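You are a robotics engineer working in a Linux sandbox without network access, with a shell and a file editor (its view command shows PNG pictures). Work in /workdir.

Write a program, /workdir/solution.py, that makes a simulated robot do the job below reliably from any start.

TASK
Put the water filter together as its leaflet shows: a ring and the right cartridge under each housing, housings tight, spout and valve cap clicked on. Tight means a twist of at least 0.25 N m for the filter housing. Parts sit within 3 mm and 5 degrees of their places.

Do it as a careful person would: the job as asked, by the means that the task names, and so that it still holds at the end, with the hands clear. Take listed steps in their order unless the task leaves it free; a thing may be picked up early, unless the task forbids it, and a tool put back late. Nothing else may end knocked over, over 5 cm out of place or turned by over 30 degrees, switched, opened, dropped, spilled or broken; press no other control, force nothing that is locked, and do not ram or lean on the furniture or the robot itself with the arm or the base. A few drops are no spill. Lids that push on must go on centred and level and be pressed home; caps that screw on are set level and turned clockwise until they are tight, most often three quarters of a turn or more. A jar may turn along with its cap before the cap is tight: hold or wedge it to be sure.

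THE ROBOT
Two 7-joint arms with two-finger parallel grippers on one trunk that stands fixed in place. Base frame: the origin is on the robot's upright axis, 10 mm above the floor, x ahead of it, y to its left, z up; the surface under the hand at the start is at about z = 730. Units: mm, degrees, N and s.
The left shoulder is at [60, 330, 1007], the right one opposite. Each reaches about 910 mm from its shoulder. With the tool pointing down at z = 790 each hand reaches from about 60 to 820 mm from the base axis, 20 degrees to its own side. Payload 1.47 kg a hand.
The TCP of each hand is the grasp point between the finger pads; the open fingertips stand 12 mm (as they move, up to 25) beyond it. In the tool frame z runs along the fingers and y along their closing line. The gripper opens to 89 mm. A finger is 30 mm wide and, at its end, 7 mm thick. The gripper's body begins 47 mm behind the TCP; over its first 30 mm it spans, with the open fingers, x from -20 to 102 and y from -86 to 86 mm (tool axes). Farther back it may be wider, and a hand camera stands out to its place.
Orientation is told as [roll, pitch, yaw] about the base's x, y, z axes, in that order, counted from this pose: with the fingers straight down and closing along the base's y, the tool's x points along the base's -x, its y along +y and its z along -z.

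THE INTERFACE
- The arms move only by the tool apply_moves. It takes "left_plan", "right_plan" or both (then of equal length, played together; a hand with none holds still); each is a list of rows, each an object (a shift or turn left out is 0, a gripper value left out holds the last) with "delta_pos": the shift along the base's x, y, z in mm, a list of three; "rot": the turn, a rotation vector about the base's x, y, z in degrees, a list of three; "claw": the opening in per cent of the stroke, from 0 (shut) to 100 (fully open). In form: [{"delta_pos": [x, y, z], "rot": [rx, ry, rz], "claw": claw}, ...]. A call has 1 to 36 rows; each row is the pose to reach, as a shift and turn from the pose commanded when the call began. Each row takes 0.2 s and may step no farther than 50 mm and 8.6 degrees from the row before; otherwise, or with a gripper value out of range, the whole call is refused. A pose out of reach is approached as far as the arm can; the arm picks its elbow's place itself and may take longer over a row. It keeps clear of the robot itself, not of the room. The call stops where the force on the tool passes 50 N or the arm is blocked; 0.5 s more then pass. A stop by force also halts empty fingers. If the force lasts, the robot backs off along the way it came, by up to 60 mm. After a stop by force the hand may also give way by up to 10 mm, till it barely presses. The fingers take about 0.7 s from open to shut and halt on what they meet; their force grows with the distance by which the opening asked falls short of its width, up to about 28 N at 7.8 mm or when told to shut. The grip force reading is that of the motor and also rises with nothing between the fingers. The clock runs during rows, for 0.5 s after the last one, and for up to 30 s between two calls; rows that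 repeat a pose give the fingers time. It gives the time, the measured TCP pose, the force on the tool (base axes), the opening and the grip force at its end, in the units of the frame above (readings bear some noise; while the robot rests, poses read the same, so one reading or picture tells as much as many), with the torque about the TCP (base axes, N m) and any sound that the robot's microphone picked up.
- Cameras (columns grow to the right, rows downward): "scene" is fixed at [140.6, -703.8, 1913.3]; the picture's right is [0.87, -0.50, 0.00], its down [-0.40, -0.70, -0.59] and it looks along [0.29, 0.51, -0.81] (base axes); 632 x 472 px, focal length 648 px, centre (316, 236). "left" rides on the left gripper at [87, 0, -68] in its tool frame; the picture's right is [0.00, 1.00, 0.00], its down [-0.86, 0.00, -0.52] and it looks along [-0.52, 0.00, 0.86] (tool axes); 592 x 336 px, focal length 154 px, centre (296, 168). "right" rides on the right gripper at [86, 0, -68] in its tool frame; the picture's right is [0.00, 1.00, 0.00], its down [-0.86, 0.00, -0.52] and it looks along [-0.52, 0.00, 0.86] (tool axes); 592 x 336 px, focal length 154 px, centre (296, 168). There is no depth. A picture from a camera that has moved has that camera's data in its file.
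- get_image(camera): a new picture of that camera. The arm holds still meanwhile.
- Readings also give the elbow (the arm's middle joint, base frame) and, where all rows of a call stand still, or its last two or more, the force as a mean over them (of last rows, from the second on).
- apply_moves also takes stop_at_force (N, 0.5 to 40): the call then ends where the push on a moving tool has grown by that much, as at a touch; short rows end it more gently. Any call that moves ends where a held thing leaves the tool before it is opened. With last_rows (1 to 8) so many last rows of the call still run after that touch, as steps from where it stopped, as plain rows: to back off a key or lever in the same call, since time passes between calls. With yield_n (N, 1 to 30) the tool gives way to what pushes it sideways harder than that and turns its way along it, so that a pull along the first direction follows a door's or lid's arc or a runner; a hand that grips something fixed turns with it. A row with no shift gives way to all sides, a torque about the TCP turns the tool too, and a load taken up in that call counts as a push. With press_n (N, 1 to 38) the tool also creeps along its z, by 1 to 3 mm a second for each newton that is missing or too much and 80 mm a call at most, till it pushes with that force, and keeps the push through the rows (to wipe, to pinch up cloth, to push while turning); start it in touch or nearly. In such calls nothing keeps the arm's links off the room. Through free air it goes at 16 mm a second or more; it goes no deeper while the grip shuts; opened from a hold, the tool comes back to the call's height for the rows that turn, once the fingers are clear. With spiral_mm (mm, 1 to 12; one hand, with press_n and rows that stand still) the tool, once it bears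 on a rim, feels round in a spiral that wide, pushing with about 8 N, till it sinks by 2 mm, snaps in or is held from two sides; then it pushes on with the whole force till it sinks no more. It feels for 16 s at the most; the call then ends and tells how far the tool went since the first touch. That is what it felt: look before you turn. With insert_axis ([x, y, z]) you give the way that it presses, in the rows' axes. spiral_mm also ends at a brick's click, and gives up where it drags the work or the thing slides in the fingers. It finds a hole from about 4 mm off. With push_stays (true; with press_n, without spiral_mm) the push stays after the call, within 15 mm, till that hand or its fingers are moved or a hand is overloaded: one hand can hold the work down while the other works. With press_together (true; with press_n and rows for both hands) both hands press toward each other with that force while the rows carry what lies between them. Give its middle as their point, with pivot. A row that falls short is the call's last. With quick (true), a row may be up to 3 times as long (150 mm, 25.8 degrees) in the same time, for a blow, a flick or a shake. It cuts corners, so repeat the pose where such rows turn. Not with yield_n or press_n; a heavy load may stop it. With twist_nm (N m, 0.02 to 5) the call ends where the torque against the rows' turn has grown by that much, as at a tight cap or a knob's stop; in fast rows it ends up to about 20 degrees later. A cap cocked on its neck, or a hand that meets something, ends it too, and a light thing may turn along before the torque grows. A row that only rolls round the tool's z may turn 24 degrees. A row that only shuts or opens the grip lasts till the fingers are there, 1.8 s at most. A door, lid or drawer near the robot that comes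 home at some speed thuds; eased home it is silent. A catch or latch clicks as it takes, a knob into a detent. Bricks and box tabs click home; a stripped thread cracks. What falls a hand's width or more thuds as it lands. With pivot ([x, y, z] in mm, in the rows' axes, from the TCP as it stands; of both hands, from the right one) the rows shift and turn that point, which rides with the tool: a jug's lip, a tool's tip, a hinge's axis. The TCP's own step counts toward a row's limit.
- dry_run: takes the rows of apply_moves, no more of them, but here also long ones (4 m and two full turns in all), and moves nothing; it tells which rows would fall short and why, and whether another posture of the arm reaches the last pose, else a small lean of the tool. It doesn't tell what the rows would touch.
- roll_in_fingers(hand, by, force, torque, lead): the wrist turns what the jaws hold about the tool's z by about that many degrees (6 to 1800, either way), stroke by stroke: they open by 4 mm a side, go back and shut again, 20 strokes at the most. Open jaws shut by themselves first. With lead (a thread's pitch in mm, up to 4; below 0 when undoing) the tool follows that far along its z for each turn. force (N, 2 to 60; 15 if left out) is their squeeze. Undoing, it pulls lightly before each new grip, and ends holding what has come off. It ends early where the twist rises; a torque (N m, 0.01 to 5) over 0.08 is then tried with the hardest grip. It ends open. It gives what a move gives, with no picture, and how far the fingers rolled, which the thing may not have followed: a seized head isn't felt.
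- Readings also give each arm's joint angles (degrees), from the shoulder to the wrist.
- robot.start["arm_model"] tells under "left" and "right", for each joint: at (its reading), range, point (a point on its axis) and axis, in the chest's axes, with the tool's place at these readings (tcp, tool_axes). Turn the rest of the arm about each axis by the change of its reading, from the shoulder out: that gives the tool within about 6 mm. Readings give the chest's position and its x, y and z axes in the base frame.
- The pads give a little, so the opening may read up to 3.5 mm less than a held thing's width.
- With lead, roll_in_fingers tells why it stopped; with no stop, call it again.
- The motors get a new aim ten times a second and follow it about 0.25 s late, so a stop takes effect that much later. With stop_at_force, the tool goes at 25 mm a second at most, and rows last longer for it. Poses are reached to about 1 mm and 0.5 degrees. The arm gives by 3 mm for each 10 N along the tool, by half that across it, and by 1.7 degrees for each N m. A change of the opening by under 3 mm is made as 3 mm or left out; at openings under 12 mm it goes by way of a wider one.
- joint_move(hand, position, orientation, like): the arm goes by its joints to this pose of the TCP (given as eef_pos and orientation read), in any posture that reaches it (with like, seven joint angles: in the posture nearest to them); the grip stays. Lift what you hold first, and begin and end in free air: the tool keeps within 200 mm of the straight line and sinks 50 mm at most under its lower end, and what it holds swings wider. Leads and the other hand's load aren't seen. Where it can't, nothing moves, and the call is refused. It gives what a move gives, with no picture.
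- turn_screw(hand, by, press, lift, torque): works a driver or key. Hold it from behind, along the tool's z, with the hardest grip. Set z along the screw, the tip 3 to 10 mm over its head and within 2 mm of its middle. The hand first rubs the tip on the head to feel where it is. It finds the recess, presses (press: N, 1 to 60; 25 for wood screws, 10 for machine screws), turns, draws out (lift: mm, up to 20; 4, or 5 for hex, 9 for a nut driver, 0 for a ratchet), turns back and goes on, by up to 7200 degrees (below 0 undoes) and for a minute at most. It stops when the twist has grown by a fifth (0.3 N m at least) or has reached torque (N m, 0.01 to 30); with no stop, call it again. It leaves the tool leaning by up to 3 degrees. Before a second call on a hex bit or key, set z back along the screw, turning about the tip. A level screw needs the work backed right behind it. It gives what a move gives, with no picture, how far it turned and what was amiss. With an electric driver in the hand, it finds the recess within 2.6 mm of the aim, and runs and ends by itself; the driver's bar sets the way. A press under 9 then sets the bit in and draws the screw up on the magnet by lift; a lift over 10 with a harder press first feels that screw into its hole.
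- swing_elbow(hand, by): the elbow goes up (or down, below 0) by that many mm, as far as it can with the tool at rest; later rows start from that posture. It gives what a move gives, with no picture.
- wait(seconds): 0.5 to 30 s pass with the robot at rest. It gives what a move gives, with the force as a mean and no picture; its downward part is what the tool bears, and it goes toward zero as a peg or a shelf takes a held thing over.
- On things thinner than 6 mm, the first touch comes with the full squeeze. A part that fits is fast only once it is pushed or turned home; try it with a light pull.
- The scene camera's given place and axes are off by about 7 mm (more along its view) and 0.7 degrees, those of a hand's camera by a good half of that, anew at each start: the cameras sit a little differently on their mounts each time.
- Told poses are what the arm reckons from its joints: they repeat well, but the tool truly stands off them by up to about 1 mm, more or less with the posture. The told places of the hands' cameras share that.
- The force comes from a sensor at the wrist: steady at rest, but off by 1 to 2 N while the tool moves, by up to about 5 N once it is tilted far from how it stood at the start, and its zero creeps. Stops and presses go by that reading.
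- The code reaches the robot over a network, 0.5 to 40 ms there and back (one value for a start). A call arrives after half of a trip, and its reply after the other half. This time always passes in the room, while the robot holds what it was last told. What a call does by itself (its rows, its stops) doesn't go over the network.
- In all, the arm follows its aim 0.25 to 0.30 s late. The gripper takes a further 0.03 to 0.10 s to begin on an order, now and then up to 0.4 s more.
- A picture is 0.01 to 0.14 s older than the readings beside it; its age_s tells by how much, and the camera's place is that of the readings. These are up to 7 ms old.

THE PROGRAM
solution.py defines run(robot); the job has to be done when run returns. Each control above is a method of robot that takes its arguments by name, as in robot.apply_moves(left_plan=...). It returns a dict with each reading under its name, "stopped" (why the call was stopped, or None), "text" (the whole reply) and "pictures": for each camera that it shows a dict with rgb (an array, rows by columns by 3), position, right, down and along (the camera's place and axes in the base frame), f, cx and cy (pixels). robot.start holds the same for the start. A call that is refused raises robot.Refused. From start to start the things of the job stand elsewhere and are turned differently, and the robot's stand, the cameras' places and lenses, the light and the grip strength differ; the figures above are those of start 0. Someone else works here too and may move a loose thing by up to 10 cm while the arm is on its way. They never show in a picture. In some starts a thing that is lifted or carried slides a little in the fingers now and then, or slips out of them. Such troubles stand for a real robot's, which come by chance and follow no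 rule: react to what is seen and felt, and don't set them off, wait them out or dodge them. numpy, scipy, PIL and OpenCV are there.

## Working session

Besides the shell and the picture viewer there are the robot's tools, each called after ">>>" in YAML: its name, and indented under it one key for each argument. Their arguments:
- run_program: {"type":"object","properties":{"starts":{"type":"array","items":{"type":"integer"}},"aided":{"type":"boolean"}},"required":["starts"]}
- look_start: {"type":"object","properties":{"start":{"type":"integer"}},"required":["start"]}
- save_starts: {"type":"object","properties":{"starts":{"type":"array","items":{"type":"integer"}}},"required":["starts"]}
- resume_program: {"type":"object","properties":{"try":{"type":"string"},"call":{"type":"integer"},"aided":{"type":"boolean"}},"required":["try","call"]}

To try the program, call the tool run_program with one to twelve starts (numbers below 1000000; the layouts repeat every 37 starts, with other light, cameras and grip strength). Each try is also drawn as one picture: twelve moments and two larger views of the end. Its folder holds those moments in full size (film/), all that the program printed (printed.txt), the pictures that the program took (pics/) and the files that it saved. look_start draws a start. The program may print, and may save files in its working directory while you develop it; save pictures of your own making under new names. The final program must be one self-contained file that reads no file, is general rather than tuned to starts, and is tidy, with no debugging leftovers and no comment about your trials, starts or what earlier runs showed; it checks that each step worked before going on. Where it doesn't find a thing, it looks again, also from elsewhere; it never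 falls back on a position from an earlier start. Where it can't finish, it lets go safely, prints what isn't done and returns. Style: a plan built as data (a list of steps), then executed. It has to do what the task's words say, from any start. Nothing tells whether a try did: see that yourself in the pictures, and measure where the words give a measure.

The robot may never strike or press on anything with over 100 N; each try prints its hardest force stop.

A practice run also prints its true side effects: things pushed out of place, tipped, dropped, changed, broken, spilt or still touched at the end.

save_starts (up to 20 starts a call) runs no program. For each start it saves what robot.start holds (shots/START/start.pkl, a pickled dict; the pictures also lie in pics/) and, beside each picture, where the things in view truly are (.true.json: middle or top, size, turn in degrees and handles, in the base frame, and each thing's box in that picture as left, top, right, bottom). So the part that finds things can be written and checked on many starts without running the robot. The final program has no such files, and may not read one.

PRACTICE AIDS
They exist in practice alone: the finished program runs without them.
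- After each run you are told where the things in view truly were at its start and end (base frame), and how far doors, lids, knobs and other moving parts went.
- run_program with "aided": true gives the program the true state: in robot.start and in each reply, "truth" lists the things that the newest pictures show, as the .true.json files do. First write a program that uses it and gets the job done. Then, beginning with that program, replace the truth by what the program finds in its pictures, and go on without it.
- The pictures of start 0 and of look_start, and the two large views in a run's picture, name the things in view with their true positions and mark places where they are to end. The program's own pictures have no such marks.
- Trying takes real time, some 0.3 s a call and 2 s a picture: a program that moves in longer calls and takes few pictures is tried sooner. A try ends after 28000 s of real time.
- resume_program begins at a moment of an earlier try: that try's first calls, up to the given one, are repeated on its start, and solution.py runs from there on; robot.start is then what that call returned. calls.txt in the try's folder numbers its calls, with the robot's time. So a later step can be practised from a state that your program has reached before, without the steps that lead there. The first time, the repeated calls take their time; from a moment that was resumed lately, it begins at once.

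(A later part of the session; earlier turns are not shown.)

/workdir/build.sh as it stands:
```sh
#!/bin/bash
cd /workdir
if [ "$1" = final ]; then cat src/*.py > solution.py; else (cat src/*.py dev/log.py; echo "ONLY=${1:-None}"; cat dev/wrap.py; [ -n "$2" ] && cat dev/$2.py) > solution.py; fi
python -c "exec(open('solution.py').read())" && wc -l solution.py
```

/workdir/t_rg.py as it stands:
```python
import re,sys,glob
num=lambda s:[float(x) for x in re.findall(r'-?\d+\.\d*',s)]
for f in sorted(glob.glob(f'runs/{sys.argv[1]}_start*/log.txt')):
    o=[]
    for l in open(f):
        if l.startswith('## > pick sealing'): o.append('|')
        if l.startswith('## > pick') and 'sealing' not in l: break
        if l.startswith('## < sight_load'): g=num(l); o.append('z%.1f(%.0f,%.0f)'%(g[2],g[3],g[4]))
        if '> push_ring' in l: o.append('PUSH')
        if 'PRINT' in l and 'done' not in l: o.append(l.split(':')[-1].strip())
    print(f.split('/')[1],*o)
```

>>> run_program:
  starts: [104,89,132,137,141,112,116,143]
  aided: true

```text
start 104: the program ran to its end; ended at 200 s after 113 calls; force stops 0; side effects: none; picture: runs/037_start104/film.png
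truly, at the start (base frame, mm): filter base middle [530.0, -57.0, 776.0], turned -33.0 degrees; cotton cartridge middle [572.0, 244.0, 802.0], turned -90.0 degrees; carbon cartridge middle [643.0, 251.0, 802.0], turned 140.0 degrees; ceramic cartridge middle [477.0, 224.0, 802.0], turned 146.0 degrees; sealing ring middle [513.0, -300.0, 766.0], turned -93.0 degrees; sealing ring middle [603.0, -304.0, 766.0], turned -93.0 degrees; sealing ring middle [692.0, -309.0, 766.0], turned -93.0 degrees; filter housing middle [457.0, 327.0, 783.0], turned 106.0 degrees; filter housing middle [571.0, 329.0, 804.0], turned -90.0 degrees; filter housing middle [661.0, 330.0, 804.0], turned -90.0 degrees; swan-neck spout middle [651.0, -392.0, 833.0], turned 177.0 degrees; valve cap middle [421.0, -393.0, 757.0], turned -44.0 degrees; cartridge board middle [571.0, 289.0, 752.0], turned -90.0 degrees; seal board middle [600.0, -344.0, 762.0], turned -93.0 degrees
truly, at the end (base frame, mm): filter base middle [530.0, -57.0, 776.0], turned -33.0 degrees; cotton cartridge middle [572.0, 244.0, 802.0], turned -90.0 degrees; carbon cartridge middle [643.0, 251.0, 802.0], turned 140.0 degrees; ceramic cartridge middle [477.0, 224.0, 802.0], turned 146.0 degrees; sealing ring middle [573.0, -86.0, 782.0], turned -81.0 degrees; sealing ring middle [431.0, 8.0, 782.0], turned -51.0 degrees; sealing ring middle [502.0, -38.0, 782.0], turned -52.0 degrees; filter housing middle [457.0, 327.0, 783.0], turned 106.0 degrees; filter housing middle [571.0, 329.0, 804.0], turned -90.0 degrees; filter housing middle [661.0, 330.0, 804.0], turned -90.0 degrees; swan-neck spout middle [651.0, -392.0, 833.0], turned 177.0 degrees; valve cap middle [421.0, -393.0, 757.0], turned -44.0 degrees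; seal board middle [600.0, -344.0, 762.0], turned -93.0 degrees; cartridge board middle [571.0, 289.0, 752.0], turned -90.0 degrees; peg middle [666.0, 594.0, 789.0], turned -88.0 degrees; thumb nut middle [677.0, 540.0, 763.0], turned -88.0 degrees

start 89: the program ran to its end; ended at 204 s after 113 calls; force stops 0; side effects: none; picture: runs/037_start89/film.png
truly, at the start (base frame, mm): filter base middle [527.0, 8.0, 763.0], turned -46.0 degrees; cotton cartridge middle [551.0, 251.0, 789.0], turned 61.0 degrees; carbon cartridge middle [616.0, 202.0, 789.0], turned 154.0 degrees; ceramic cartridge middle [421.0, 241.0, 789.0], turned 39.0 degrees; sealing ring middle [456.0, -304.0, 753.0], turned -101.0 degrees; sealing ring middle [545.0, -321.0, 753.0], turned -101.0 degrees; sealing ring middle [633.0, -338.0, 753.0], turned -101.0 degrees; filter housing middle [465.0, 328.0, 791.0], turned -99.0 degrees; filter housing middle [554.0, 315.0, 791.0], turned -99.0 degrees; filter housing middle [643.0, 302.0, 791.0], turned -99.0 degrees; swan-neck spout middle [580.0, -415.0, 821.0], turned 169.0 degrees; valve cap middle [421.0, -413.0, 753.0], turned 107.0 degrees; cartridge board middle [548.0, 275.0, 739.0], turned -99.0 degrees; seal board middle [537.0, -360.0, 749.0], turned -101.0 degrees
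truly, at the end (base frame, mm): filter base middle [527.0, 8.0, 763.0], turned -46.0 degrees; cotton cartridge middle [551.0, 251.0, 789.0], turned 61.0 degrees; carbon cartridge middle [616.0, 202.0, 789.0], turned 154.0 degrees; ceramic cartridge middle [421.0, 241.0, 789.0], turned 39.0 degrees; sealing ring middle [563.0, -29.0, 769.0], turned -52.0 degrees; sealing ring middle [445.0, 95.0, 769.0], turned 6.0 degrees; sealing ring middle [504.0, 34.0, 769.0], turned -67.0 degrees; filter housing middle [465.0, 328.0, 791.0], turned -99.0 degrees; filter housing middle [554.0, 315.0, 791.0], turned -99.0 degrees; filter housing middle [643.0, 302.0, 791.0], turned -99.0 degrees; swan-neck spout middle [580.0, -415.0, 821.0], turned 169.0 degrees; valve cap middle [421.0, -413.0, 753.0], turned 107.0 degrees; seal board middle [537.0, -360.0, 749.0], turned -101.0 degrees; cartridge board middle [548.0, 275.0, 739.0], turned -99.0 degrees

start 132: the program ran to its end; ended at 193 s after 109 calls; force stops 0; side effects: none; picture: runs/037_start132/film.png
truly, at the start (base frame, mm): filter base middle [481.0, -139.0, 760.0], turned 51.0 degrees; cotton cartridge middle [553.0, 98.0, 786.0], turned -101.0 degrees; carbon cartridge middle [641.0, 81.0, 786.0], turned -101.0 degrees; ceramic cartridge middle [460.0, 92.0, 786.0], turned -33.0 degrees; sealing ring middle [370.0, -381.0, 750.0], turned -101.0 degrees; sealing ring middle [458.0, -398.0, 750.0], turned -101.0 degrees; sealing ring middle [547.0, -415.0, 750.0], turned -101.0 degrees; filter housing middle [480.0, 199.0, 788.0], turned -101.0 degrees; filter housing middle [569.0, 182.0, 788.0], turned -101.0 degrees; filter housing middle [657.0, 165.0, 788.0], turned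 -101.0 degrees; swan-neck spout middle [494.0, -491.0, 818.0], turned 169.0 degrees; valve cap middle [311.0, -446.0, 750.0], turned 114.0 degrees; seal board middle [451.0, -437.0, 746.0], turned -101.0 degrees; cartridge board middle [561.0, 142.0, 736.0], turned -101.0 degrees; filter leaflet middle [824.0, -224.0, 865.0], turned -98.0 degrees
truly, at the end (base frame, mm): filter base middle [481.0, -139.0, 760.0], turned 51.0 degrees; cotton cartridge middle [553.0, 98.0, 786.0], turned -101.0 degrees; carbon cartridge middle [641.0, 81.0, 786.0], turned -101.0 degrees; ceramic cartridge middle [460.0, 92.0, 786.0], turned -33.0 degrees; sealing ring middle [513.0, -100.0, 766.0], turned -56.0 degrees; sealing ring middle [459.0, -165.0, 766.0], turned -42.0 degrees; sealing ring middle [405.0, -231.0, 766.0], turned -108.0 degrees; filter housing middle [480.0, 199.0, 788.0], turned -101.0 degrees; filter housing middle [569.0, 182.0, 788.0], turned -101.0 degrees; filter housing middle [657.0, 165.0, 788.0], turned -101.0 degrees; swan-neck spout middle [494.0, -491.0, 818.0], turned 169.0 degrees; valve cap middle [311.0, -446.0, 750.0], turned 114.0 degrees; seal board middle [451.0, -437.0, 746.0], turned -101.0 degrees

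start 137: the program ran to its end; ended at 204 s after 113 calls; force stops 0; side effects: none; picture: runs/037_start137/film.png
truly, at the start (base frame, mm): filter base middle [466.0, 139.0, 759.0], turned -29.0 degrees; cotton cartridge middle [447.0, 352.0, 785.0], turned -83.0 degrees; carbon cartridge middle [536.0, 364.0, 785.0], turned -83.0 degrees; ceramic cartridge middle [343.0, 334.0, 785.0], turned 42.0 degrees; sealing ring middle [413.0, -161.0, 749.0], turned -83.0 degrees; sealing ring middle [502.0, -150.0, 749.0], turned -83.0 degrees; sealing ring middle [592.0, -139.0, 749.0], turned -83.0 degrees; filter housing middle [347.0, 426.0, 787.0], turned -83.0 degrees; filter housing middle [436.0, 437.0, 787.0], turned -83.0 degrees; filter housing middle [526.0, 448.0, 787.0], turned -83.0 degrees; swan-neck spout middle [565.0, -228.0, 817.0], turned -173.0 degrees; valve cap middle [429.0, -308.0, 741.0], turned -81.0 degrees; cartridge board middle [441.0, 397.0, 735.0], turned -83.0 degrees; thumb nut middle [520.0, 664.0, 747.0], turned -83.0 degrees; slotted hanger middle [644.0, 597.0, 755.0], turned 7.0 degrees; peg middle [503.0, 716.0, 772.0], turned -83.0 degrees
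truly, at the end (base frame, mm): filter base middle [466.0, 139.0, 759.0], turned -29.0 degrees; cotton cartridge middle [447.0, 352.0, 785.0], turned -83.0 degrees; carbon cartridge middle [536.0, 364.0, 785.0], turned -83.0 degrees; ceramic cartridge middle [343.0, 334.0, 785.0], turned 42.0 degrees; sealing ring middle [361.0, 197.0, 765.0], turned -131.0 degrees; sealing ring middle [511.0, 115.0, 765.0], turned -98.0 degrees; sealing ring middle [436.0, 155.0, 765.0], turned -115.0 degrees; filter housing middle [347.0, 426.0, 787.0], turned -83.0 degrees; filter housing middle [436.0, 437.0, 787.0], turned -83.0 degrees; filter housing middle [526.0, 448.0, 787.0], turned -83.0 degrees; swan-neck spout middle [565.0, -228.0, 817.0], turned -173.0 degrees; valve cap middle [429.0, -308.0, 741.0], turned -81.0 degrees; cartridge board middle [441.0, 397.0, 735.0], turned -83.0 degrees; seal board middle [507.0, -190.0, 745.0], turned -83.0 degrees; slotted hanger middle [644.0, 597.0, 755.0], turned 7.0 degrees

start 141: the program ran to its end; ended at 198 s after 113 calls; force stops 0; side effects: none; picture: runs/037_start141/film.png
truly, at the start (base frame, mm): filter base middle [530.0, -58.0, 777.0], turned -33.0 degrees; cotton cartridge middle [572.0, 244.0, 803.0], turned -90.0 degrees; carbon cartridge middle [644.0, 250.0, 803.0], turned 140.0 degrees; ceramic cartridge middle [477.0, 224.0, 803.0], turned 146.0 degrees; sealing ring middle [513.0, -300.0, 767.0], turned -93.0 degrees; sealing ring middle [602.0, -305.0, 767.0], turned -93.0 degrees; sealing ring middle [692.0, -309.0, 767.0], turned -93.0 degrees; filter housing middle [457.0, 327.0, 785.0], turned 106.0 degrees; filter housing middle [571.0, 329.0, 805.0], turned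 -90.0 degrees; filter housing middle [661.0, 329.0, 805.0], turned -90.0 degrees; swan-neck spout middle [651.0, -392.0, 835.0], turned 177.0 degrees; valve cap middle [420.0, -393.0, 759.0], turned -44.0 degrees; cartridge board middle [571.0, 289.0, 753.0], turned -90.0 degrees
truly, at the end (base frame, mm): filter base middle [530.0, -58.0, 777.0], turned -33.0 degrees; cotton cartridge middle [572.0, 244.0, 803.0], turned -90.0 degrees; carbon cartridge middle [644.0, 250.0, 803.0], turned 140.0 degrees; ceramic cartridge middle [477.0, 224.0, 803.0], turned 146.0 degrees; sealing ring middle [573.0, -87.0, 783.0], turned -80.0 degrees; sealing ring middle [431.0, 7.0, 783.0], turned -53.0 degrees; sealing ring middle [502.0, -39.0, 783.0], turned -52.0 degrees; filter housing middle [457.0, 327.0, 785.0], turned 106.0 degrees; filter housing middle [571.0, 329.0, 805.0], turned -90.0 degrees; filter housing middle [661.0, 329.0, 805.0], turned -90.0 degrees; swan-neck spout middle [651.0, -392.0, 835.0], turned 177.0 degrees; valve cap middle [420.0, -393.0, 759.0], turned -44.0 degrees; seal board middle [600.0, -345.0, 763.0], turned -93.0 degrees; cartridge board middle [571.0, 289.0, 753.0], turned -90.0 degrees

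start 112: the program ran to its end; ended at 199 s after 113 calls; force stops 0; side effects: none; picture: runs/037_start112/film.png
truly, at the start (base frame, mm): filter base middle [564.0, 41.0, 773.0], turned -97.0 degrees; cotton cartridge middle [546.0, 292.0, 799.0], turned -86.0 degrees; carbon cartridge middle [636.0, 298.0, 799.0], turned -86.0 degrees; ceramic cartridge middle [361.0, 379.0, 791.0], turned 36.0 degrees; sealing ring middle [499.0, -234.0, 763.0], turned -100.0 degrees; sealing ring middle [588.0, -250.0, 763.0], turned -100.0 degrees; sealing ring middle [676.0, -266.0, 763.0], turned -100.0 degrees; filter housing middle [450.0, 370.0, 801.0], turned -86.0 degrees; filter housing middle [540.0, 376.0, 801.0], turned -86.0 degrees; filter housing middle [630.0, 383.0, 801.0], turned -86.0 degrees; swan-neck spout middle [625.0, -343.0, 831.0], turned 170.0 degrees; valve cap middle [494.0, -296.0, 763.0], turned 73.0 degrees; seal board middle [581.0, -290.0, 759.0], turned -100.0 degrees; cartridge board middle [543.0, 337.0, 749.0], turned -86.0 degrees
truly, at the end (base frame, mm): filter base middle [564.0, 41.0, 773.0], turned -97.0 degrees; cotton cartridge middle [546.0, 292.0, 799.0], turned -86.0 degrees; carbon cartridge middle [636.0, 298.0, 799.0], turned -86.0 degrees; ceramic cartridge middle [361.0, 379.0, 791.0], turned 36.0 degrees; sealing ring middle [578.0, 159.0, 779.0], turned 174.0 degrees; sealing ring middle [569.0, 75.0, 779.0], turned -55.0 degrees; sealing ring middle [558.0, -9.0, 779.0], turned -68.0 degrees; filter housing middle [450.0, 370.0, 801.0], turned -86.0 degrees; filter housing middle [540.0, 376.0, 801.0], turned -86.0 degrees; filter housing middle [630.0, 383.0, 801.0], turned -86.0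 degrees; swan-neck spout middle [625.0, -343.0, 831.0], turned 170.0 degrees; valve cap middle [494.0, -296.0, 763.0], turned 73.0 degrees; cartridge board middle [543.0, 337.0, 749.0], turned -86.0 degrees; seal board middle [581.0, -290.0, 759.0], turned -100.0 degrees

start 116: the program ran to its end; ended at 260 s after 144 calls; force stops 0; side effects: none; picture: runs/037_start116/film.png
truly, at the start (base frame, mm): filter base middle [542.0, -66.0, 770.0], turned 51.0 degrees; cotton cartridge middle [553.0, 209.0, 796.0], turned -86.0 degrees; carbon cartridge middle [618.0, 209.0, 796.0], turned -1.0 degrees; ceramic cartridge middle [439.0, 199.0, 796.0], turned 92.0 degrees; sealing ring middle [498.0, -308.0, 760.0], turned -86.0 degrees; sealing ring middle [588.0, -302.0, 760.0], turned -86.0 degrees; sealing ring middle [678.0, -296.0, 760.0], turned -86.0 degrees; filter housing middle [457.0, 288.0, 798.0], turned -86.0 degrees; filter housing middle [547.0, 294.0, 798.0], turned -86.0 degrees; filter housing middle [637.0, 300.0, 798.0], turned -86.0 degrees; swan-neck spout middle [646.0, -383.0, 828.0], turned -176.0 degrees; valve cap middle [457.0, -396.0, 760.0], turned 138.0 degrees; cartridge board middle [550.0, 254.0, 746.0], turned -86.0 degrees; seal board middle [590.0, -342.0, 756.0], turned -86.0 degrees
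truly, at the end (base frame, mm): filter base middle [542.0, -66.0, 770.0], turned 51.0 degrees; cotton cartridge middle [553.0, 209.0, 796.0], turned -86.0 degrees; carbon cartridge middle [618.0, 209.0, 796.0], turned -1.0 degrees; ceramic cartridge middle [439.0, 199.0, 796.0], turned 92.0 degrees; sealing ring middle [574.0, -27.0, 776.0], turned -70.0 degrees; sealing ring middle [521.0, -92.0, 776.0], turned -54.0 degrees; sealing ring middle [467.0, -158.0, 776.0], turned -55.0 degrees; filter housing middle [457.0, 288.0, 798.0], turned -86.0 degrees; filter housing middle [547.0, 294.0, 798.0], turned -86.0 degrees; filter housing middle [637.0, 300.0, 798.0], turned -86.0 degrees; swan-neck spout middle [646.0, -383.0, 828.0], turned -176.0 degrees; valve cap middle [457.0, -396.0, 760.0], turned 138.0 degrees; seal board middle [591.0, -342.0, 756.0], turned -86.0 degrees; cartridge board middle [550.0, 254.0, 746.0], turned -86.0 degrees; peg middle [637.0, 568.0, 783.0], turned -86.0 degrees; thumb nut middle [651.0, 514.0, 758.0], turned -86.0 degrees
ring on collar 1: the part has slipped out

start 143: the program ran to its end; ended at 203 s after 113 calls; force stops 0; side effects: none; picture: runs/037_start143/film.png
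truly, at the start (base frame, mm): filter base middle [571.0, 108.0, 768.0], turned -78.0 degrees; cotton cartridge middle [514.0, 370.0, 794.0], turned 10.0 degrees; carbon cartridge middle [588.0, 383.0, 794.0], turned 95.0 degrees; ceramic cartridge middle [442.0, 348.0, 794.0], turned -80.0 degrees; sealing ring middle [545.0, -159.0, 758.0], turned -82.0 degrees; sealing ring middle [634.0, -147.0, 758.0], turned -82.0 degrees; sealing ring middle [723.0, -135.0, 758.0], turned -82.0 degrees; filter housing middle [403.0, 426.0, 775.0], turned -64.0 degrees; filter housing middle [516.0, 448.0, 796.0], turned -80.0 degrees; filter housing middle [605.0, 464.0, 796.0], turned -80.0 degrees; swan-neck spout middle [697.0, -224.0, 825.0], turned -172.0 degrees; valve cap middle [486.0, -225.0, 749.0], turned -90.0 degrees; cartridge board middle [523.0, 408.0, 744.0], turned -80.0 degrees; seal board middle [639.0, -187.0, 754.0], turned -82.0 degrees; thumb nut middle [591.0, 681.0, 755.0], turned -80.0 degrees
truly, at the end (base frame, mm): filter base middle [571.0, 108.0, 768.0], turned -78.0 degrees; cotton cartridge middle [514.0, 370.0, 794.0], turned 10.0 degrees; carbon cartridge middle [588.0, 383.0, 794.0], turned 95.0 degrees; ceramic cartridge middle [442.0, 348.0, 794.0], turned -80.0 degrees; sealing ring middle [546.0, 225.0, 774.0], turned -25.0 degrees; sealing ring middle [564.0, 141.0, 774.0], turned -30.0 degrees; sealing ring middle [582.0, 58.0, 774.0], turned -66.0 degrees; filter housing middle [403.0, 426.0, 775.0], turned -64.0 degrees; filter housing middle [516.0, 448.0, 796.0], turned -80.0 degrees; swan-neck spout middle [697.0, -225.0, 825.0], turned -172.0 degrees; valve cap middle [486.0, -225.0, 749.0], turned -90.0 degrees; cartridge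 board middle [523.0, 408.0, 744.0], turned -80.0 degrees
```

```bash
cd /workdir && python t_rg.py 037
```

```text
037_start104 | z19.1(0,0) | z19.1(-0,1) | z18.8(0,0)
037_start112 | z18.1(0,-0) | z19.4(-0,-1) | z19.4(-1,-1)
037_start116 | the part has slipped out | z18.8(0,-0) | z19.9(0,-0) | z19.8(0,0)
037_start132 | z18.8(-0,-1) | z26.5(0,-1) | z19.1(1,-0)
037_start137 | z19.7(0,-0) | z19.7(-0,0) | z19.3(-0,-1)
037_start141 | z15.9(-1,-1) | z19.5(0,-0) | z19.0(-0,1)
037_start143 | z19.3(-0,-1) | z18.5(-0,0) | z19.7(-0,-1)
037_start89 | z18.5(-1,-1) | z19.2(-0,-1) | z19.2(0,0)
```

```bash
cd /workdir && ./build.sh
```

```text
2212 solution.py
```

>>> run_program:
  starts: [148,149,150,151,152,153,154,155,156,157,158,159]

```text
start 148: the program ran to its end; ended at 912 s after 387 calls; force stops 0; side effects: none; picture: runs/038_start148/film.png
truly, at the start (base frame, mm): filter base middle [576.0, -68.0, 763.0], turned 127.0 degrees; cotton cartridge middle [577.0, 177.0, 789.0], turned -26.0 degrees; carbon cartridge middle [675.0, 202.0, 789.0], turned -84.0 degrees; ceramic cartridge middle [406.0, 158.0, 781.0], turned 123.0 degrees; sealing ring middle [559.0, -335.0, 753.0], turned -86.0 degrees; sealing ring middle [649.0, -329.0, 753.0], turned -86.0 degrees; sealing ring middle [739.0, -323.0, 753.0], turned -86.0 degrees; filter housing middle [422.0, 258.0, 767.0], turned -174.0 degrees; filter housing middle [596.0, 273.0, 770.0], turned 91.0 degrees; filter housing middle [681.0, 279.0, 770.0], turned -157.0 degrees; swan-neck spout middle [707.0, -411.0, 820.0], turned -176.0 degrees; valve cap middle [474.0, -385.0, 744.0], turned -154.0 degrees; cartridge board middle [581.0, 238.0, 739.0], turned -84.0 degrees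; seal board middle [652.0, -369.0, 749.0], turned -86.0 degrees
truly, at the end (base frame, mm): filter base middle [576.0, -68.0, 763.0], turned 127.0 degrees; cotton cartridge middle [646.0, -163.0, 813.0], turned -57.0 degrees; carbon cartridge middle [596.0, -96.0, 813.0], turned -115.0 degrees; ceramic cartridge middle [546.0, -27.0, 813.0], turned 122.0 degrees; sealing ring middle [545.0, -28.0, 769.0], turned -53.0 degrees; filter housing middle [545.0, -27.0, 819.0], turned 73.0 degrees; filter housing middle [596.0, -95.0, 819.0], turned 39.0 degrees; filter housing middle [647.0, -163.0, 819.0], turned 54.0 degrees; swan-neck spout middle [453.0, 53.0, 845.0], turned 127.0 degrees; valve cap middle [517.0, 55.0, 779.0], turned -167.0 degrees; peg middle [639.0, 558.0, 776.0], turned -85.0 degrees; thumb nut middle [654.0, 505.0, 750.0], turned -85.0 degrees; seal board middle [651.0, -370.0, 749.0], turned -86.0 degrees; cartridge board middle [581.0, 238.0, 739.0], turned -84.0 degrees; peg middle [702.0, 564.0, 776.0], turned -85.0 degrees

start 149: the program ran to its end; ended at 1137 s after 592 calls; force stops 0; side effects: none; picture: runs/038_start149/film.png
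truly, at the start (base frame, mm): filter base middle [564.0, 41.0, 770.0], turned -97.0 degrees; cotton cartridge middle [546.0, 292.0, 796.0], turned -86.0 degrees; carbon cartridge middle [636.0, 298.0, 796.0], turned -86.0 degrees; ceramic cartridge middle [361.0, 379.0, 788.0], turned 36.0 degrees; sealing ring middle [499.0, -234.0, 760.0], turned -100.0 degrees; sealing ring middle [588.0, -250.0, 760.0], turned -100.0 degrees; sealing ring middle [676.0, -266.0, 760.0], turned -100.0 degrees; filter housing middle [450.0, 370.0, 798.0], turned -86.0 degrees; filter housing middle [540.0, 376.0, 798.0], turned -86.0 degrees; filter housing middle [630.0, 383.0, 798.0], turned -86.0 degrees; swan-neck spout middle [625.0, -343.0, 828.0], turned 170.0 degrees; valve cap middle [494.0, -296.0, 760.0], turned 73.0 degrees; cartridge board middle [543.0, 337.0, 746.0], turned -86.0 degrees; seal board middle [581.0, -290.0, 756.0], turned -100.0 degrees
truly, at the end (base frame, mm): filter base middle [561.0, 43.0, 770.0], turned -98.0 degrees; cotton cartridge middle [578.0, 160.0, 820.0], turned -56.0 degrees; carbon cartridge middle [566.0, 77.0, 820.0], turned -177.0 degrees; ceramic cartridge middle [555.0, -7.0, 820.0], turned -25.0 degrees; sealing ring middle [566.0, 77.0, 776.0], turned -55.0 degrees; sealing ring middle [554.0, -7.0, 776.0], turned -68.0 degrees; filter housing middle [555.0, -8.0, 826.0], turned -141.0 degrees; filter housing middle [566.0, 76.0, 826.0], turned -141.0 degrees; filter housing middle [577.0, 161.0, 826.0], turned -111.0 degrees; swan-neck spout middle [564.0, -129.0, 853.0], turned -98.0 degrees; valve cap middle [518.0, -87.0, 787.0], turned 107.0 degrees; cartridge board middle [543.0, 337.0, 746.0], turned -86.0 degrees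; seal board middle [580.0, -290.0, 756.0], turned -100.0 degrees; peg middle [626.0, 653.0, 783.0], turned -86.0 degrees; thumb nut middle [640.0, 600.0, 758.0], turned -86.0 degrees
spout clicked on: the part has slipped out
spout clicked on: the spout does not go onto its seat

start 150: the program ran to its end; ended at 801 s after 354 calls; force stops 0; side effects: none; picture: runs/038_start150/film.png
truly, at the start (base frame, mm): filter base middle [546.0, -143.0, 759.0], turned 30.0 degrees; cotton cartridge middle [606.0, 115.0, 785.0], turned 102.0 degrees; carbon cartridge middle [685.0, 74.0, 785.0], turned 72.0 degrees; ceramic cartridge middle [415.0, 141.0, 777.0], turned 20.0 degrees; sealing ring middle [467.0, -432.0, 749.0], turned -95.0 degrees; sealing ring middle [556.0, -440.0, 749.0], turned -95.0 degrees; sealing ring middle [646.0, -448.0, 749.0], turned -95.0 degrees; filter housing middle [508.0, 189.0, 787.0], turned -95.0 degrees; filter housing middle [598.0, 181.0, 787.0], turned -95.0 degrees; filter housing middle [688.0, 173.0, 787.0], turned -95.0 degrees; swan-neck spout middle [601.0, -529.0, 816.0], turned 175.0 degrees; valve cap middle [365.0, -491.0, 740.0], turned -129.0 degrees; cartridge board middle [594.0, 141.0, 735.0], turned -95.0 degrees
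truly, at the end (base frame, mm): filter base middle [543.0, -143.0, 759.0], turned 29.0 degrees; cotton cartridge middle [440.0, -201.0, 809.0], turned 131.0 degrees; carbon cartridge middle [514.0, -160.0, 809.0], turned 86.0 degrees; ceramic cartridge middle [588.0, -118.0, 809.0], turned 129.0 degrees; sealing ring middle [588.0, -119.0, 765.0], turned -82.0 degrees; filter housing middle [514.0, -160.0, 815.0], turned -128.0 degrees; filter housing middle [440.0, -201.0, 815.0], turned -164.0 degrees; filter housing middle [588.0, -118.0, 815.0], turned -105.0 degrees; swan-neck spout middle [679.0, -37.0, 841.0], turned 30.0 degrees; valve cap middle [673.0, -100.0, 775.0], turned -126.0 degrees; seal board middle [551.0, -479.0, 745.0], turned -95.0 degrees; peg middle [728.0, 440.0, 772.0], turned -95.0 degrees
housing 2 screwed tight: the housing has moved
spout clicked on: the spout has moved

start 151: the program ran to its end; ended at 682 s after 298 calls; force stops 0; side effects: none; picture: runs/038_start151/film.png
truly, at the start (base frame, mm): filter base middle [509.0, -60.0, 766.0], turned -102.0 degrees; cotton cartridge middle [511.0, 186.0, 792.0], turned -95.0 degrees; carbon cartridge middle [578.0, 184.0, 792.0], turned 178.0 degrees; ceramic cartridge middle [451.0, 209.0, 792.0], turned -10.0 degrees; sealing ring middle [383.0, -320.0, 756.0], turned -97.0 degrees; sealing ring middle [472.0, -332.0, 756.0], turned -97.0 degrees; sealing ring middle [561.0, -343.0, 756.0], turned -97.0 degrees; filter housing middle [429.0, 278.0, 794.0], turned -95.0 degrees; filter housing middle [519.0, 270.0, 794.0], turned -95.0 degrees; filter housing middle [608.0, 262.0, 794.0], turned -95.0 degrees; swan-neck spout middle [514.0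, -422.0, 823.0], turned 173.0 degrees; valve cap middle [292.0, -451.0, 747.0], turned -109.0 degrees; cartridge board middle [515.0, 230.0, 742.0], turned -95.0 degrees; seal board middle [467.0, -371.0, 752.0], turned -97.0 degrees; filter leaflet middle [793.0, 4.0, 870.0], turned -96.0 degrees
truly, at the end (base frame, mm): filter base middle [508.0, -58.0, 766.0], turned -102.0 degrees; cotton cartridge middle [533.0, 58.0, 816.0], turned 175.0 degrees; carbon cartridge middle [515.0, -25.0, 816.0], turned -167.0 degrees; ceramic cartridge middle [496.0, -108.0, 816.0], turned 30.0 degrees; sealing ring middle [497.0, -108.0, 772.0], turned -65.0 degrees; sealing ring middle [515.0, -24.0, 772.0], turned -55.0 degrees; filter housing middle [533.0, 59.0, 822.0], turned -118.0 degrees; filter housing middle [497.0, -108.0, 822.0], turned -150.0 degrees; filter housing middle [515.0, -24.0, 822.0], turned -159.0 degrees; swan-neck spout middle [497.0, -229.0, 848.0], turned -102.0 degrees; valve cap middle [454.0, -183.0, 782.0], turned -168.0 degrees; seal board middle [467.0, -372.0, 752.0], turned -97.0 degrees; peg middle [647.0, 530.0, 779.0], turned -95.0 degrees; cartridge board middle [515.0, 230.0, 742.0], turned -95.0 degrees; thumb nut middle [652.0, 475.0, 753.0], turned -95.0 degrees; peg middle [709.0, 525.0, 779.0], turned -95.0 degrees

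start 152: the program ran to its end; ended at 832 s after 362 calls; force stops 0; side effects: none; picture: runs/038_start152/film.png
truly, at the start (base frame, mm): filter base middle [598.0, 171.0, 769.0], turned -136.0 degrees; cotton cartridge middle [554.0, 384.0, 795.0], turned 83.0 degrees; carbon cartridge middle [668.0, 383.0, 795.0], turned -139.0 degrees; ceramic cartridge middle [483.0, 336.0, 795.0], turned -113.0 degrees; sealing ring middle [600.0, -173.0, 759.0], turned -78.0 degrees; sealing ring middle [688.0, -154.0, 759.0], turned -78.0 degrees; sealing ring middle [776.0, -135.0, 759.0], turned -78.0 degrees; filter housing middle [450.0, 437.0, 775.0], turned 149.0 degrees; filter housing middle [577.0, 457.0, 797.0], turned -80.0 degrees; filter housing middle [666.0, 473.0, 797.0], turned -80.0 degrees; swan-neck spout middle [758.0, -226.0, 826.0], turned -168.0 degrees; valve cap middle [576.0, -273.0, 758.0], turned -168.0 degrees; cartridge board middle [584.0, 418.0, 745.0], turned -80.0 degrees
truly, at the end (base frame, mm): filter base middle [597.0, 173.0, 769.0], turned -136.0 degrees; cotton cartridge middle [682.0, 255.0, 819.0], turned 48.0 degrees; carbon cartridge middle [622.0, 196.0, 819.0], turned 161.0 degrees; ceramic cartridge middle [560.0, 137.0, 819.0], turned -128.0 degrees; sealing ring middle [683.0, 255.0, 775.0], turned 60.0 degrees; sealing ring middle [621.0, 196.0, 775.0], turned 56.0 degrees; sealing ring middle [559.0, 137.0, 775.0], turned -21.0 degrees; filter housing middle [560.0, 137.0, 825.0], turned 84.0 degrees; filter housing middle [683.0, 255.0, 825.0], turned -102.0 degrees; filter housing middle [621.0, 196.0, 825.0], turned -89.0 degrees; swan-neck spout middle [492.0, 36.0, 851.0],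 turned -136.0 degrees; valve cap middle [482.0, 99.0, 785.0], turned -34.0 degrees; cartridge board middle [584.0, 418.0, 745.0], turned -80.0 degrees
ring on collar 1: the sealing ring has slipped out
ring on collar 3: the part has slipped out
housing 2 screwed tight: the housing has moved

start 153: the program ran to its end; ended at 724 s after 321 calls; force stops 0; side effects: none; picture: runs/038_start153/film.png
truly, at the start (base frame, mm): filter base middle [542.0, -66.0, 771.0], turned 51.0 degrees; cotton cartridge middle [553.0, 209.0, 797.0], turned -86.0 degrees; carbon cartridge middle [618.0, 209.0, 797.0], turned -1.0 degrees; ceramic cartridge middle [439.0, 199.0, 797.0], turned 92.0 degrees; sealing ring middle [498.0, -308.0, 761.0], turned -86.0 degrees; sealing ring middle [588.0, -302.0, 761.0], turned -86.0 degrees; sealing ring middle [678.0, -296.0, 761.0], turned -86.0 degrees; filter housing middle [457.0, 288.0, 799.0], turned -86.0 degrees; filter housing middle [547.0, 294.0, 799.0], turned -86.0 degrees; filter housing middle [637.0, 300.0, 799.0], turned -86.0 degrees; swan-neck spout middle [646.0, -383.0, 828.0], turned -176.0 degrees; valve cap middle [457.0, -396.0, 760.0], turned 138.0 degrees; cartridge board middle [550.0, 254.0, 747.0], turned -86.0 degrees; seal board middle [590.0, -342.0, 757.0], turned -86.0 degrees
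truly, at the end (base frame, mm): filter base middle [542.0, -66.0, 771.0], turned 50.0 degrees; cotton cartridge middle [467.0, -157.0, 821.0], turned -85.0 degrees; carbon cartridge middle [520.0, -92.0, 821.0], turned -32.0 degrees; ceramic cartridge middle [575.0, -27.0, 821.0], turned 151.0 degrees; sealing ring middle [575.0, -26.0, 777.0], turned -69.0 degrees; filter housing middle [574.0, -26.0, 827.0], turned -96.0 degrees; filter housing middle [520.0, -92.0, 827.0], turned -93.0 degrees; filter housing middle [466.0, -157.0, 827.0], turned -141.0 degrees; swan-neck spout middle [631.0, 82.0, 853.0], turned 50.0 degrees; valve cap middle [647.0, 21.0, 787.0], turned -70.0 degrees; seal board middle [589.0, -341.0, 757.0], turned -86.0 degrees; peg middle [637.0, 568.0, 784.0], turned -86.0 degrees; cartridge board middle [550.0, 254.0, 747.0], turned -86.0 degrees; thumb nut middle [651.0, 514.0, 758.0], turned -86.0 degrees; peg middle [700.0, 572.0, 784.0], turned -86.0 degrees

start 154: the program ran to its end; ended at 736 s after 330 calls; force stops 0; side effects: none; picture: runs/038_start154/film.png
truly, at the start (base frame, mm): filter base middle [596.0, -218.0, 768.0], turned -30.0 degrees; cotton cartridge middle [692.0, 105.0, 794.0], turned -100.0 degrees; carbon cartridge middle [776.0, 70.0, 794.0], turned -144.0 degrees; ceramic cartridge middle [582.0, 103.0, 794.0], turned 9.0 degrees; sealing ring middle [474.0, -372.0, 758.0], turned -105.0 degrees; sealing ring middle [561.0, -395.0, 758.0], turned -105.0 degrees; sealing ring middle [647.0, -418.0, 758.0], turned -105.0 degrees; filter housing middle [617.0, 204.0, 796.0], turned -100.0 degrees; filter housing middle [706.0, 189.0, 796.0], turned -100.0 degrees; filter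 housing middle [795.0, 174.0, 796.0], turned -100.0 degrees; swan-neck spout middle [590.0, -491.0, 825.0], turned 165.0 degrees; valve cap middle [393.0, -369.0, 749.0], turned -161.0 degrees; seal board middle [550.0, -434.0, 754.0], turned -105.0 degrees
truly, at the end (base frame, mm): filter base middle [596.0, -217.0, 768.0], turned -31.0 degrees; cotton cartridge middle [494.0, -157.0, 818.0], turned -84.0 degrees; carbon cartridge middle [567.0, -200.0, 818.0], turned -174.0 degrees; ceramic cartridge middle [639.0, -243.0, 818.0], turned -21.0 degrees; sealing ring middle [639.0, -243.0, 774.0], turned -62.0 degrees; sealing ring middle [566.0, -199.0, 774.0], turned -89.0 degrees; filter housing middle [493.0, -157.0, 824.0], turned -139.0 degrees; filter housing middle [639.0, -243.0, 824.0], turned -48.0 degrees; filter housing middle [566.0, -200.0, 824.0], turned -139.0 degrees; swan-neck spout middle [755.0, -281.0, 850.0], turned -31.0 degrees; valve cap middle [698.0, -308.0, 784.0], turned -138.0 degrees; seal board middle [550.0, -434.0, 754.0], turned -105.0 degrees
housing 2 screwed tight: the housing has moved

start 155: the program ran to its end; ended at 875 s after 397 calls; force stops 0; side effects: none; picture: runs/038_start155/film.png
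truly, at the start (base frame, mm): filter base middle [515.0, -155.0, 767.0], turned -35.0 degrees; cotton cartridge middle [575.0, 145.0, 793.0], turned 7.0 degrees; carbon cartridge middle [682.0, 130.0, 793.0], turned -94.0 degrees; ceramic cartridge middle [409.0, 168.0, 785.0], turned 118.0 degrees; sealing ring middle [467.0, -405.0, 757.0], turned -96.0 degrees; sealing ring middle [556.0, -415.0, 757.0], turned -96.0 degrees; sealing ring middle [646.0, -424.0, 757.0], turned -96.0 degrees; filter housing middle [507.0, 226.0, 795.0], turned -94.0 degrees; filter housing middle [597.0, 221.0, 795.0], turned -94.0 degrees; filter housing middle [687.0, 215.0, 795.0], turned -94.0 degrees; swan-neck spout middle [600.0, -505.0, 825.0], turned 174.0 degrees; valve cap middle [431.0, -492.0, 757.0], turned 66.0 degrees; seal board middle [552.0, -454.0, 753.0], turned -96.0 degrees; cartridge board middle [595.0, 181.0, 743.0], turned -94.0 degrees; filter leaflet middle [876.0, -149.0, 872.0], turned -90.0 degrees
truly, at the end (base frame, mm): filter base middle [513.0, -154.0, 767.0], turned -36.0 degrees; cotton cartridge middle [416.0, -85.0, 817.0], turned 52.0 degrees; carbon cartridge middle [486.0, -134.0, 817.0], turned -89.0 degrees; ceramic cartridge middle [554.0, -184.0, 817.0], turned 12.0 degrees; sealing ring middle [554.0, -183.0, 773.0], turned -83.0 degrees; sealing ring middle [416.0, -84.0, 773.0], turned -52.0 degrees; sealing ring middle [485.0, -133.0, 773.0], turned -80.0 degrees; filter housing middle [554.0, -184.0, 823.0], turned -57.0 degrees; filter housing middle [417.0, -84.0, 823.0], turned -132.0 degrees; filter housing middle [485.0, -134.0, 823.0], turned -138.0 degrees; swan-neck spout middle [665.0, -233.0, 849.0], turned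 -36.0 degrees; valve cap middle [606.0, -254.0, 784.0], turned -10.0 degrees; seal board middle [552.0, -454.0, 753.0], turned -96.0 degrees; peg middle [700.0, 476.0, 780.0], turned -93.0 degrees; thumb nut middle [707.0, 421.0, 755.0], turned -93.0 degrees
valve cap clicked on: the part has slipped out
spout clicked on: the part has slipped out

start 156: the program ran to its end; ended at 827 s after 367 calls; force stops 0; side effects: none; picture: runs/038_start156/film.png
truly, at the start (base frame, mm): filter base middle [593.0, -68.0, 773.0], turned 159.0 degrees; cotton cartridge middle [578.0, 192.0, 799.0], turned -87.0 degrees; carbon cartridge middle [646.0, 198.0, 799.0], turned 178.0 degrees; ceramic cartridge middle [502.0, 163.0, 799.0], turned 122.0 degrees; sealing ring middle [534.0, -327.0, 763.0], turned -86.0 degrees; sealing ring middle [623.0, -321.0, 763.0], turned -86.0 degrees; sealing ring middle [713.0, -315.0, 763.0], turned -86.0 degrees; filter housing middle [484.0, 272.0, 801.0], turned -87.0 degrees; filter housing middle [574.0, 277.0, 801.0], turned -87.0 degrees; filter housing middle [664.0, 282.0, 801.0], turned -87.0 degrees; swan-neck spout middle [681.0, -402.0, 830.0], turned -176.0 degrees; valve cap middle [523.0, -466.0, 759.0], turned -94.0 degrees; cartridge board middle [576.0, 237.0, 749.0], turned -87.0 degrees; seal board middle [626.0, -361.0, 759.0], turned -86.0 degrees
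truly, at the end (base frame, mm): filter base middle [591.0, -67.0, 773.0], turned 159.0 degrees; cotton cartridge middle [703.0, -110.0, 823.0], turned -150.0 degrees; carbon cartridge middle [624.0, -80.0, 823.0], turned -151.0 degrees; ceramic cartridge middle [544.0, -49.0, 823.0], turned 97.0 degrees; sealing ring middle [623.0, -79.0, 779.0], turned -52.0 degrees; sealing ring middle [703.0, -110.0, 779.0], turned -50.0 degrees; sealing ring middle [543.0, -49.0, 779.0], turned -54.0 degrees; filter housing middle [702.0, -110.0, 829.0], turned -174.0 degrees; filter housing middle [544.0, -49.0, 829.0], turned -145.0 degrees; filter housing middle [623.0, -80.0, 829.0], turned -125.0 degrees; swan-neck spout middle [423.0, -31.0, 855.0], turned 160.0 degrees; valve cap middle [476.0, 5.0, 789.0], turned 87.0 degrees; seal board middle [626.0, -360.0, 759.0], turned -86.0 degrees; peg middle [673.0, 544.0, 786.0], turned -86.0 degrees; cartridge board middle [576.0, 237.0, 749.0], turned -87.0 degrees; thumb nut middle [686.0, 491.0, 760.0], turned -86.0 degrees
housing 2 screwed tight: the part has slipped out

start 157: the program ran to its end; ended at 792 s after 345 calls; force stops 0; side effects: none; picture: runs/038_start157/film.png
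truly, at the start (base frame, mm): filter base middle [580.0, -193.0, 773.0], turned -5.0 degrees; cotton cartridge middle [604.0, 124.0, 799.0], turned 75.0 degrees; carbon cartridge middle [689.0, 100.0, 799.0], turned -92.0 degrees; ceramic cartridge middle [509.0, 108.0, 799.0], turned -92.0 degrees; sealing ring middle [489.0, -397.0, 763.0], turned -92.0 degrees; sealing ring middle [579.0, -400.0, 763.0], turned -92.0 degrees; sealing ring middle [669.0, -404.0, 763.0], turned -92.0 degrees; filter housing middle [447.0, 179.0, 778.0], turned -179.0 degrees; filter housing middle [603.0, 189.0, 801.0], turned -92.0 degrees; filter housing middle [693.0, 185.0, 801.0], turned -92.0 degrees; swan-neck spout middle [628.0, -488.0, 831.0], turned 178.0 degrees; valve cap middle [455.0, -597.0, 755.0], turned 13.0 degrees; seal board middle [577.0, -440.0, 759.0], turned -92.0 degrees; cartridge board middle [601.0, 149.0, 749.0], turned -92.0 degrees
truly, at the end (base frame, mm): filter base middle [578.0, -192.0, 773.0], turned -6.0 degrees; cotton cartridge middle [461.0, -180.0, 823.0], turned -17.0 degrees; carbon cartridge middle [545.0, -188.0, 823.0], turned -169.0 degrees; ceramic cartridge middle [629.0, -197.0, 823.0], turned -123.0 degrees; sealing ring middle [630.0, -197.0, 779.0], turned -63.0 degrees; sealing ring middle [545.0, -189.0, 779.0], turned -83.0 degrees; sealing ring middle [460.0, -180.0, 779.0], turned -63.0 degrees; filter housing middle [629.0, -197.0, 829.0], turned 83.0 degrees; filter housing middle [460.0, -181.0, 829.0], turned -130.0 degrees; filter housing middle [545.0, -189.0, 829.0], turned -177.0 degrees; swan-neck spout middle [750.0, -183.0, 856.0], turned -6.0 degrees; valve cap middle [709.0, -231.0, 790.0], turned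 -16.0 degrees; seal board middle [574.0, -439.0, 759.0], turned -93.0 degrees; peg middle [719.0, 455.0, 786.0], turned -92.0 degrees
housing 3 screwed tight: the housing is not tight yet
housing 3 screwed tight: the right arm fell short

start 158: the program ran to its end; ended at 768 s after 328 calls; force stops 0; side effects: none; picture: runs/038_start158/film.png
truly, at the start (base frame, mm): filter base middle [623.0, -137.0, 760.0], turned 60.0 degrees; cotton cartridge middle [653.0, 122.0, 786.0], turned -66.0 degrees; carbon cartridge middle [746.0, 106.0, 786.0], turned -116.0 degrees; ceramic cartridge middle [573.0, 112.0, 786.0], turned -33.0 degrees; sealing ring middle [601.0, -441.0, 750.0], turned -82.0 degrees; sealing ring middle [691.0, -429.0, 750.0], turned -82.0 degrees; sealing ring middle [780.0, -417.0, 750.0], turned -82.0 degrees; filter housing middle [545.0, 200.0, 788.0], turned -88.0 degrees; filter housing middle [635.0, 204.0, 788.0], turned -88.0 degrees; filter housing middle [725.0, 208.0, 788.0], turned -88.0 degrees; swan-neck spout middle [754.0, -506.0, 817.0], turned -172.0 degrees; valve cap middle [501.0, -449.0, 741.0], turned 58.0 degrees; peg middle [738.0, 473.0, 773.0], turned -89.0 degrees; peg middle [800.0, 474.0, 773.0], turned -89.0 degrees; thumb nut middle [749.0, 419.0, 747.0], turned -89.0 degrees
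truly, at the end (base frame, mm): filter base middle [621.0, -136.0, 760.0], turned 59.0 degrees; cotton cartridge middle [561.0, -239.0, 810.0], turned -37.0 degrees; carbon cartridge middle [604.0, -166.0, 810.0], turned -177.0 degrees; ceramic cartridge middle [646.0, -93.0, 810.0], turned -79.0 degrees; sealing ring middle [646.0, -92.0, 766.0], turned -81.0 degrees; filter housing middle [560.0, -239.0, 816.0], turned -155.0 degrees; filter housing middle [603.0, -166.0, 816.0], turned -37.0 degrees; filter housing middle [647.0, -92.0, 816.0], turned 175.0 degrees; swan-neck spout middle [684.0, 23.0, 842.0], turned 60.0 degrees; valve cap middle [711.0, -34.0, 776.0], turned -16.0 degrees; seal board middle [696.0, -468.0, 746.0], turned -82.0 degrees

start 159: the program ran to its end; ended at 756 s after 325 calls; force stops 0; side effects: none; picture: runs/038_start159/film.png
truly, at the start (base frame, mm): filter base middle [591.0, 98.0, 776.0], turned 134.0 degrees; cotton cartridge middle [606.0, 334.0, 802.0], turned 53.0 degrees; carbon cartridge middle [680.0, 363.0, 802.0], turned -82.0 degrees; ceramic cartridge middle [502.0, 339.0, 802.0], turned -82.0 degrees; sealing ring middle [558.0, -210.0, 766.0], turned -77.0 degrees; sealing ring middle [645.0, -189.0, 766.0], turned -77.0 degrees; sealing ring middle [733.0, -168.0, 766.0], turned -77.0 degrees; filter housing middle [460.0, 424.0, 783.0], turned -167.0 degrees; filter housing middle [579.0, 435.0, 804.0], turned -82.0 degrees; filter housing middle [668.0, 448.0, 804.0], turned -82.0 degrees; swan-neck spout middle [716.0, -259.0, 834.0], turned -167.0 degrees; valve cap middle [531.0, -307.0, 766.0], turned -94.0 degrees; cartridge board middle [585.0, 396.0, 752.0],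 turned -82.0 degrees
truly, at the end (base frame, mm): filter base middle [588.0, 100.0, 776.0], turned 134.0 degrees; cotton cartridge middle [671.0, 15.0, 826.0], turned 53.0 degrees; carbon cartridge middle [611.0, 76.0, 826.0], turned -82.0 degrees; ceramic cartridge middle [552.0, 136.0, 826.0], turned -96.0 degrees; sealing ring middle [671.0, 16.0, 782.0], turned -6.0 degrees; sealing ring middle [612.0, 76.0, 782.0], turned -36.0 degrees; sealing ring middle [551.0, 136.0, 782.0], turned -44.0 degrees; filter housing middle [552.0, 136.0, 832.0], turned 85.0 degrees; filter housing middle [612.0, 76.0, 832.0], turned -135.0 degrees; filter housing middle [671.0, 15.0, 832.0], turned -135.0 degrees; swan-neck spout middle [450.0, 203.0, 859.0], turned 135.0 degrees; valve cap middle [512.0, 214.0, 793.0], turned 40.0 degrees; cartridge board middle [585.0, 396.0, 752.0], turned -82.0 degrees; thumb nut middle [637.0, 659.0, 764.0], turned -81.0 degrees; peg middle [619.0, 710.0, 789.0], turned -81.0 degrees
```

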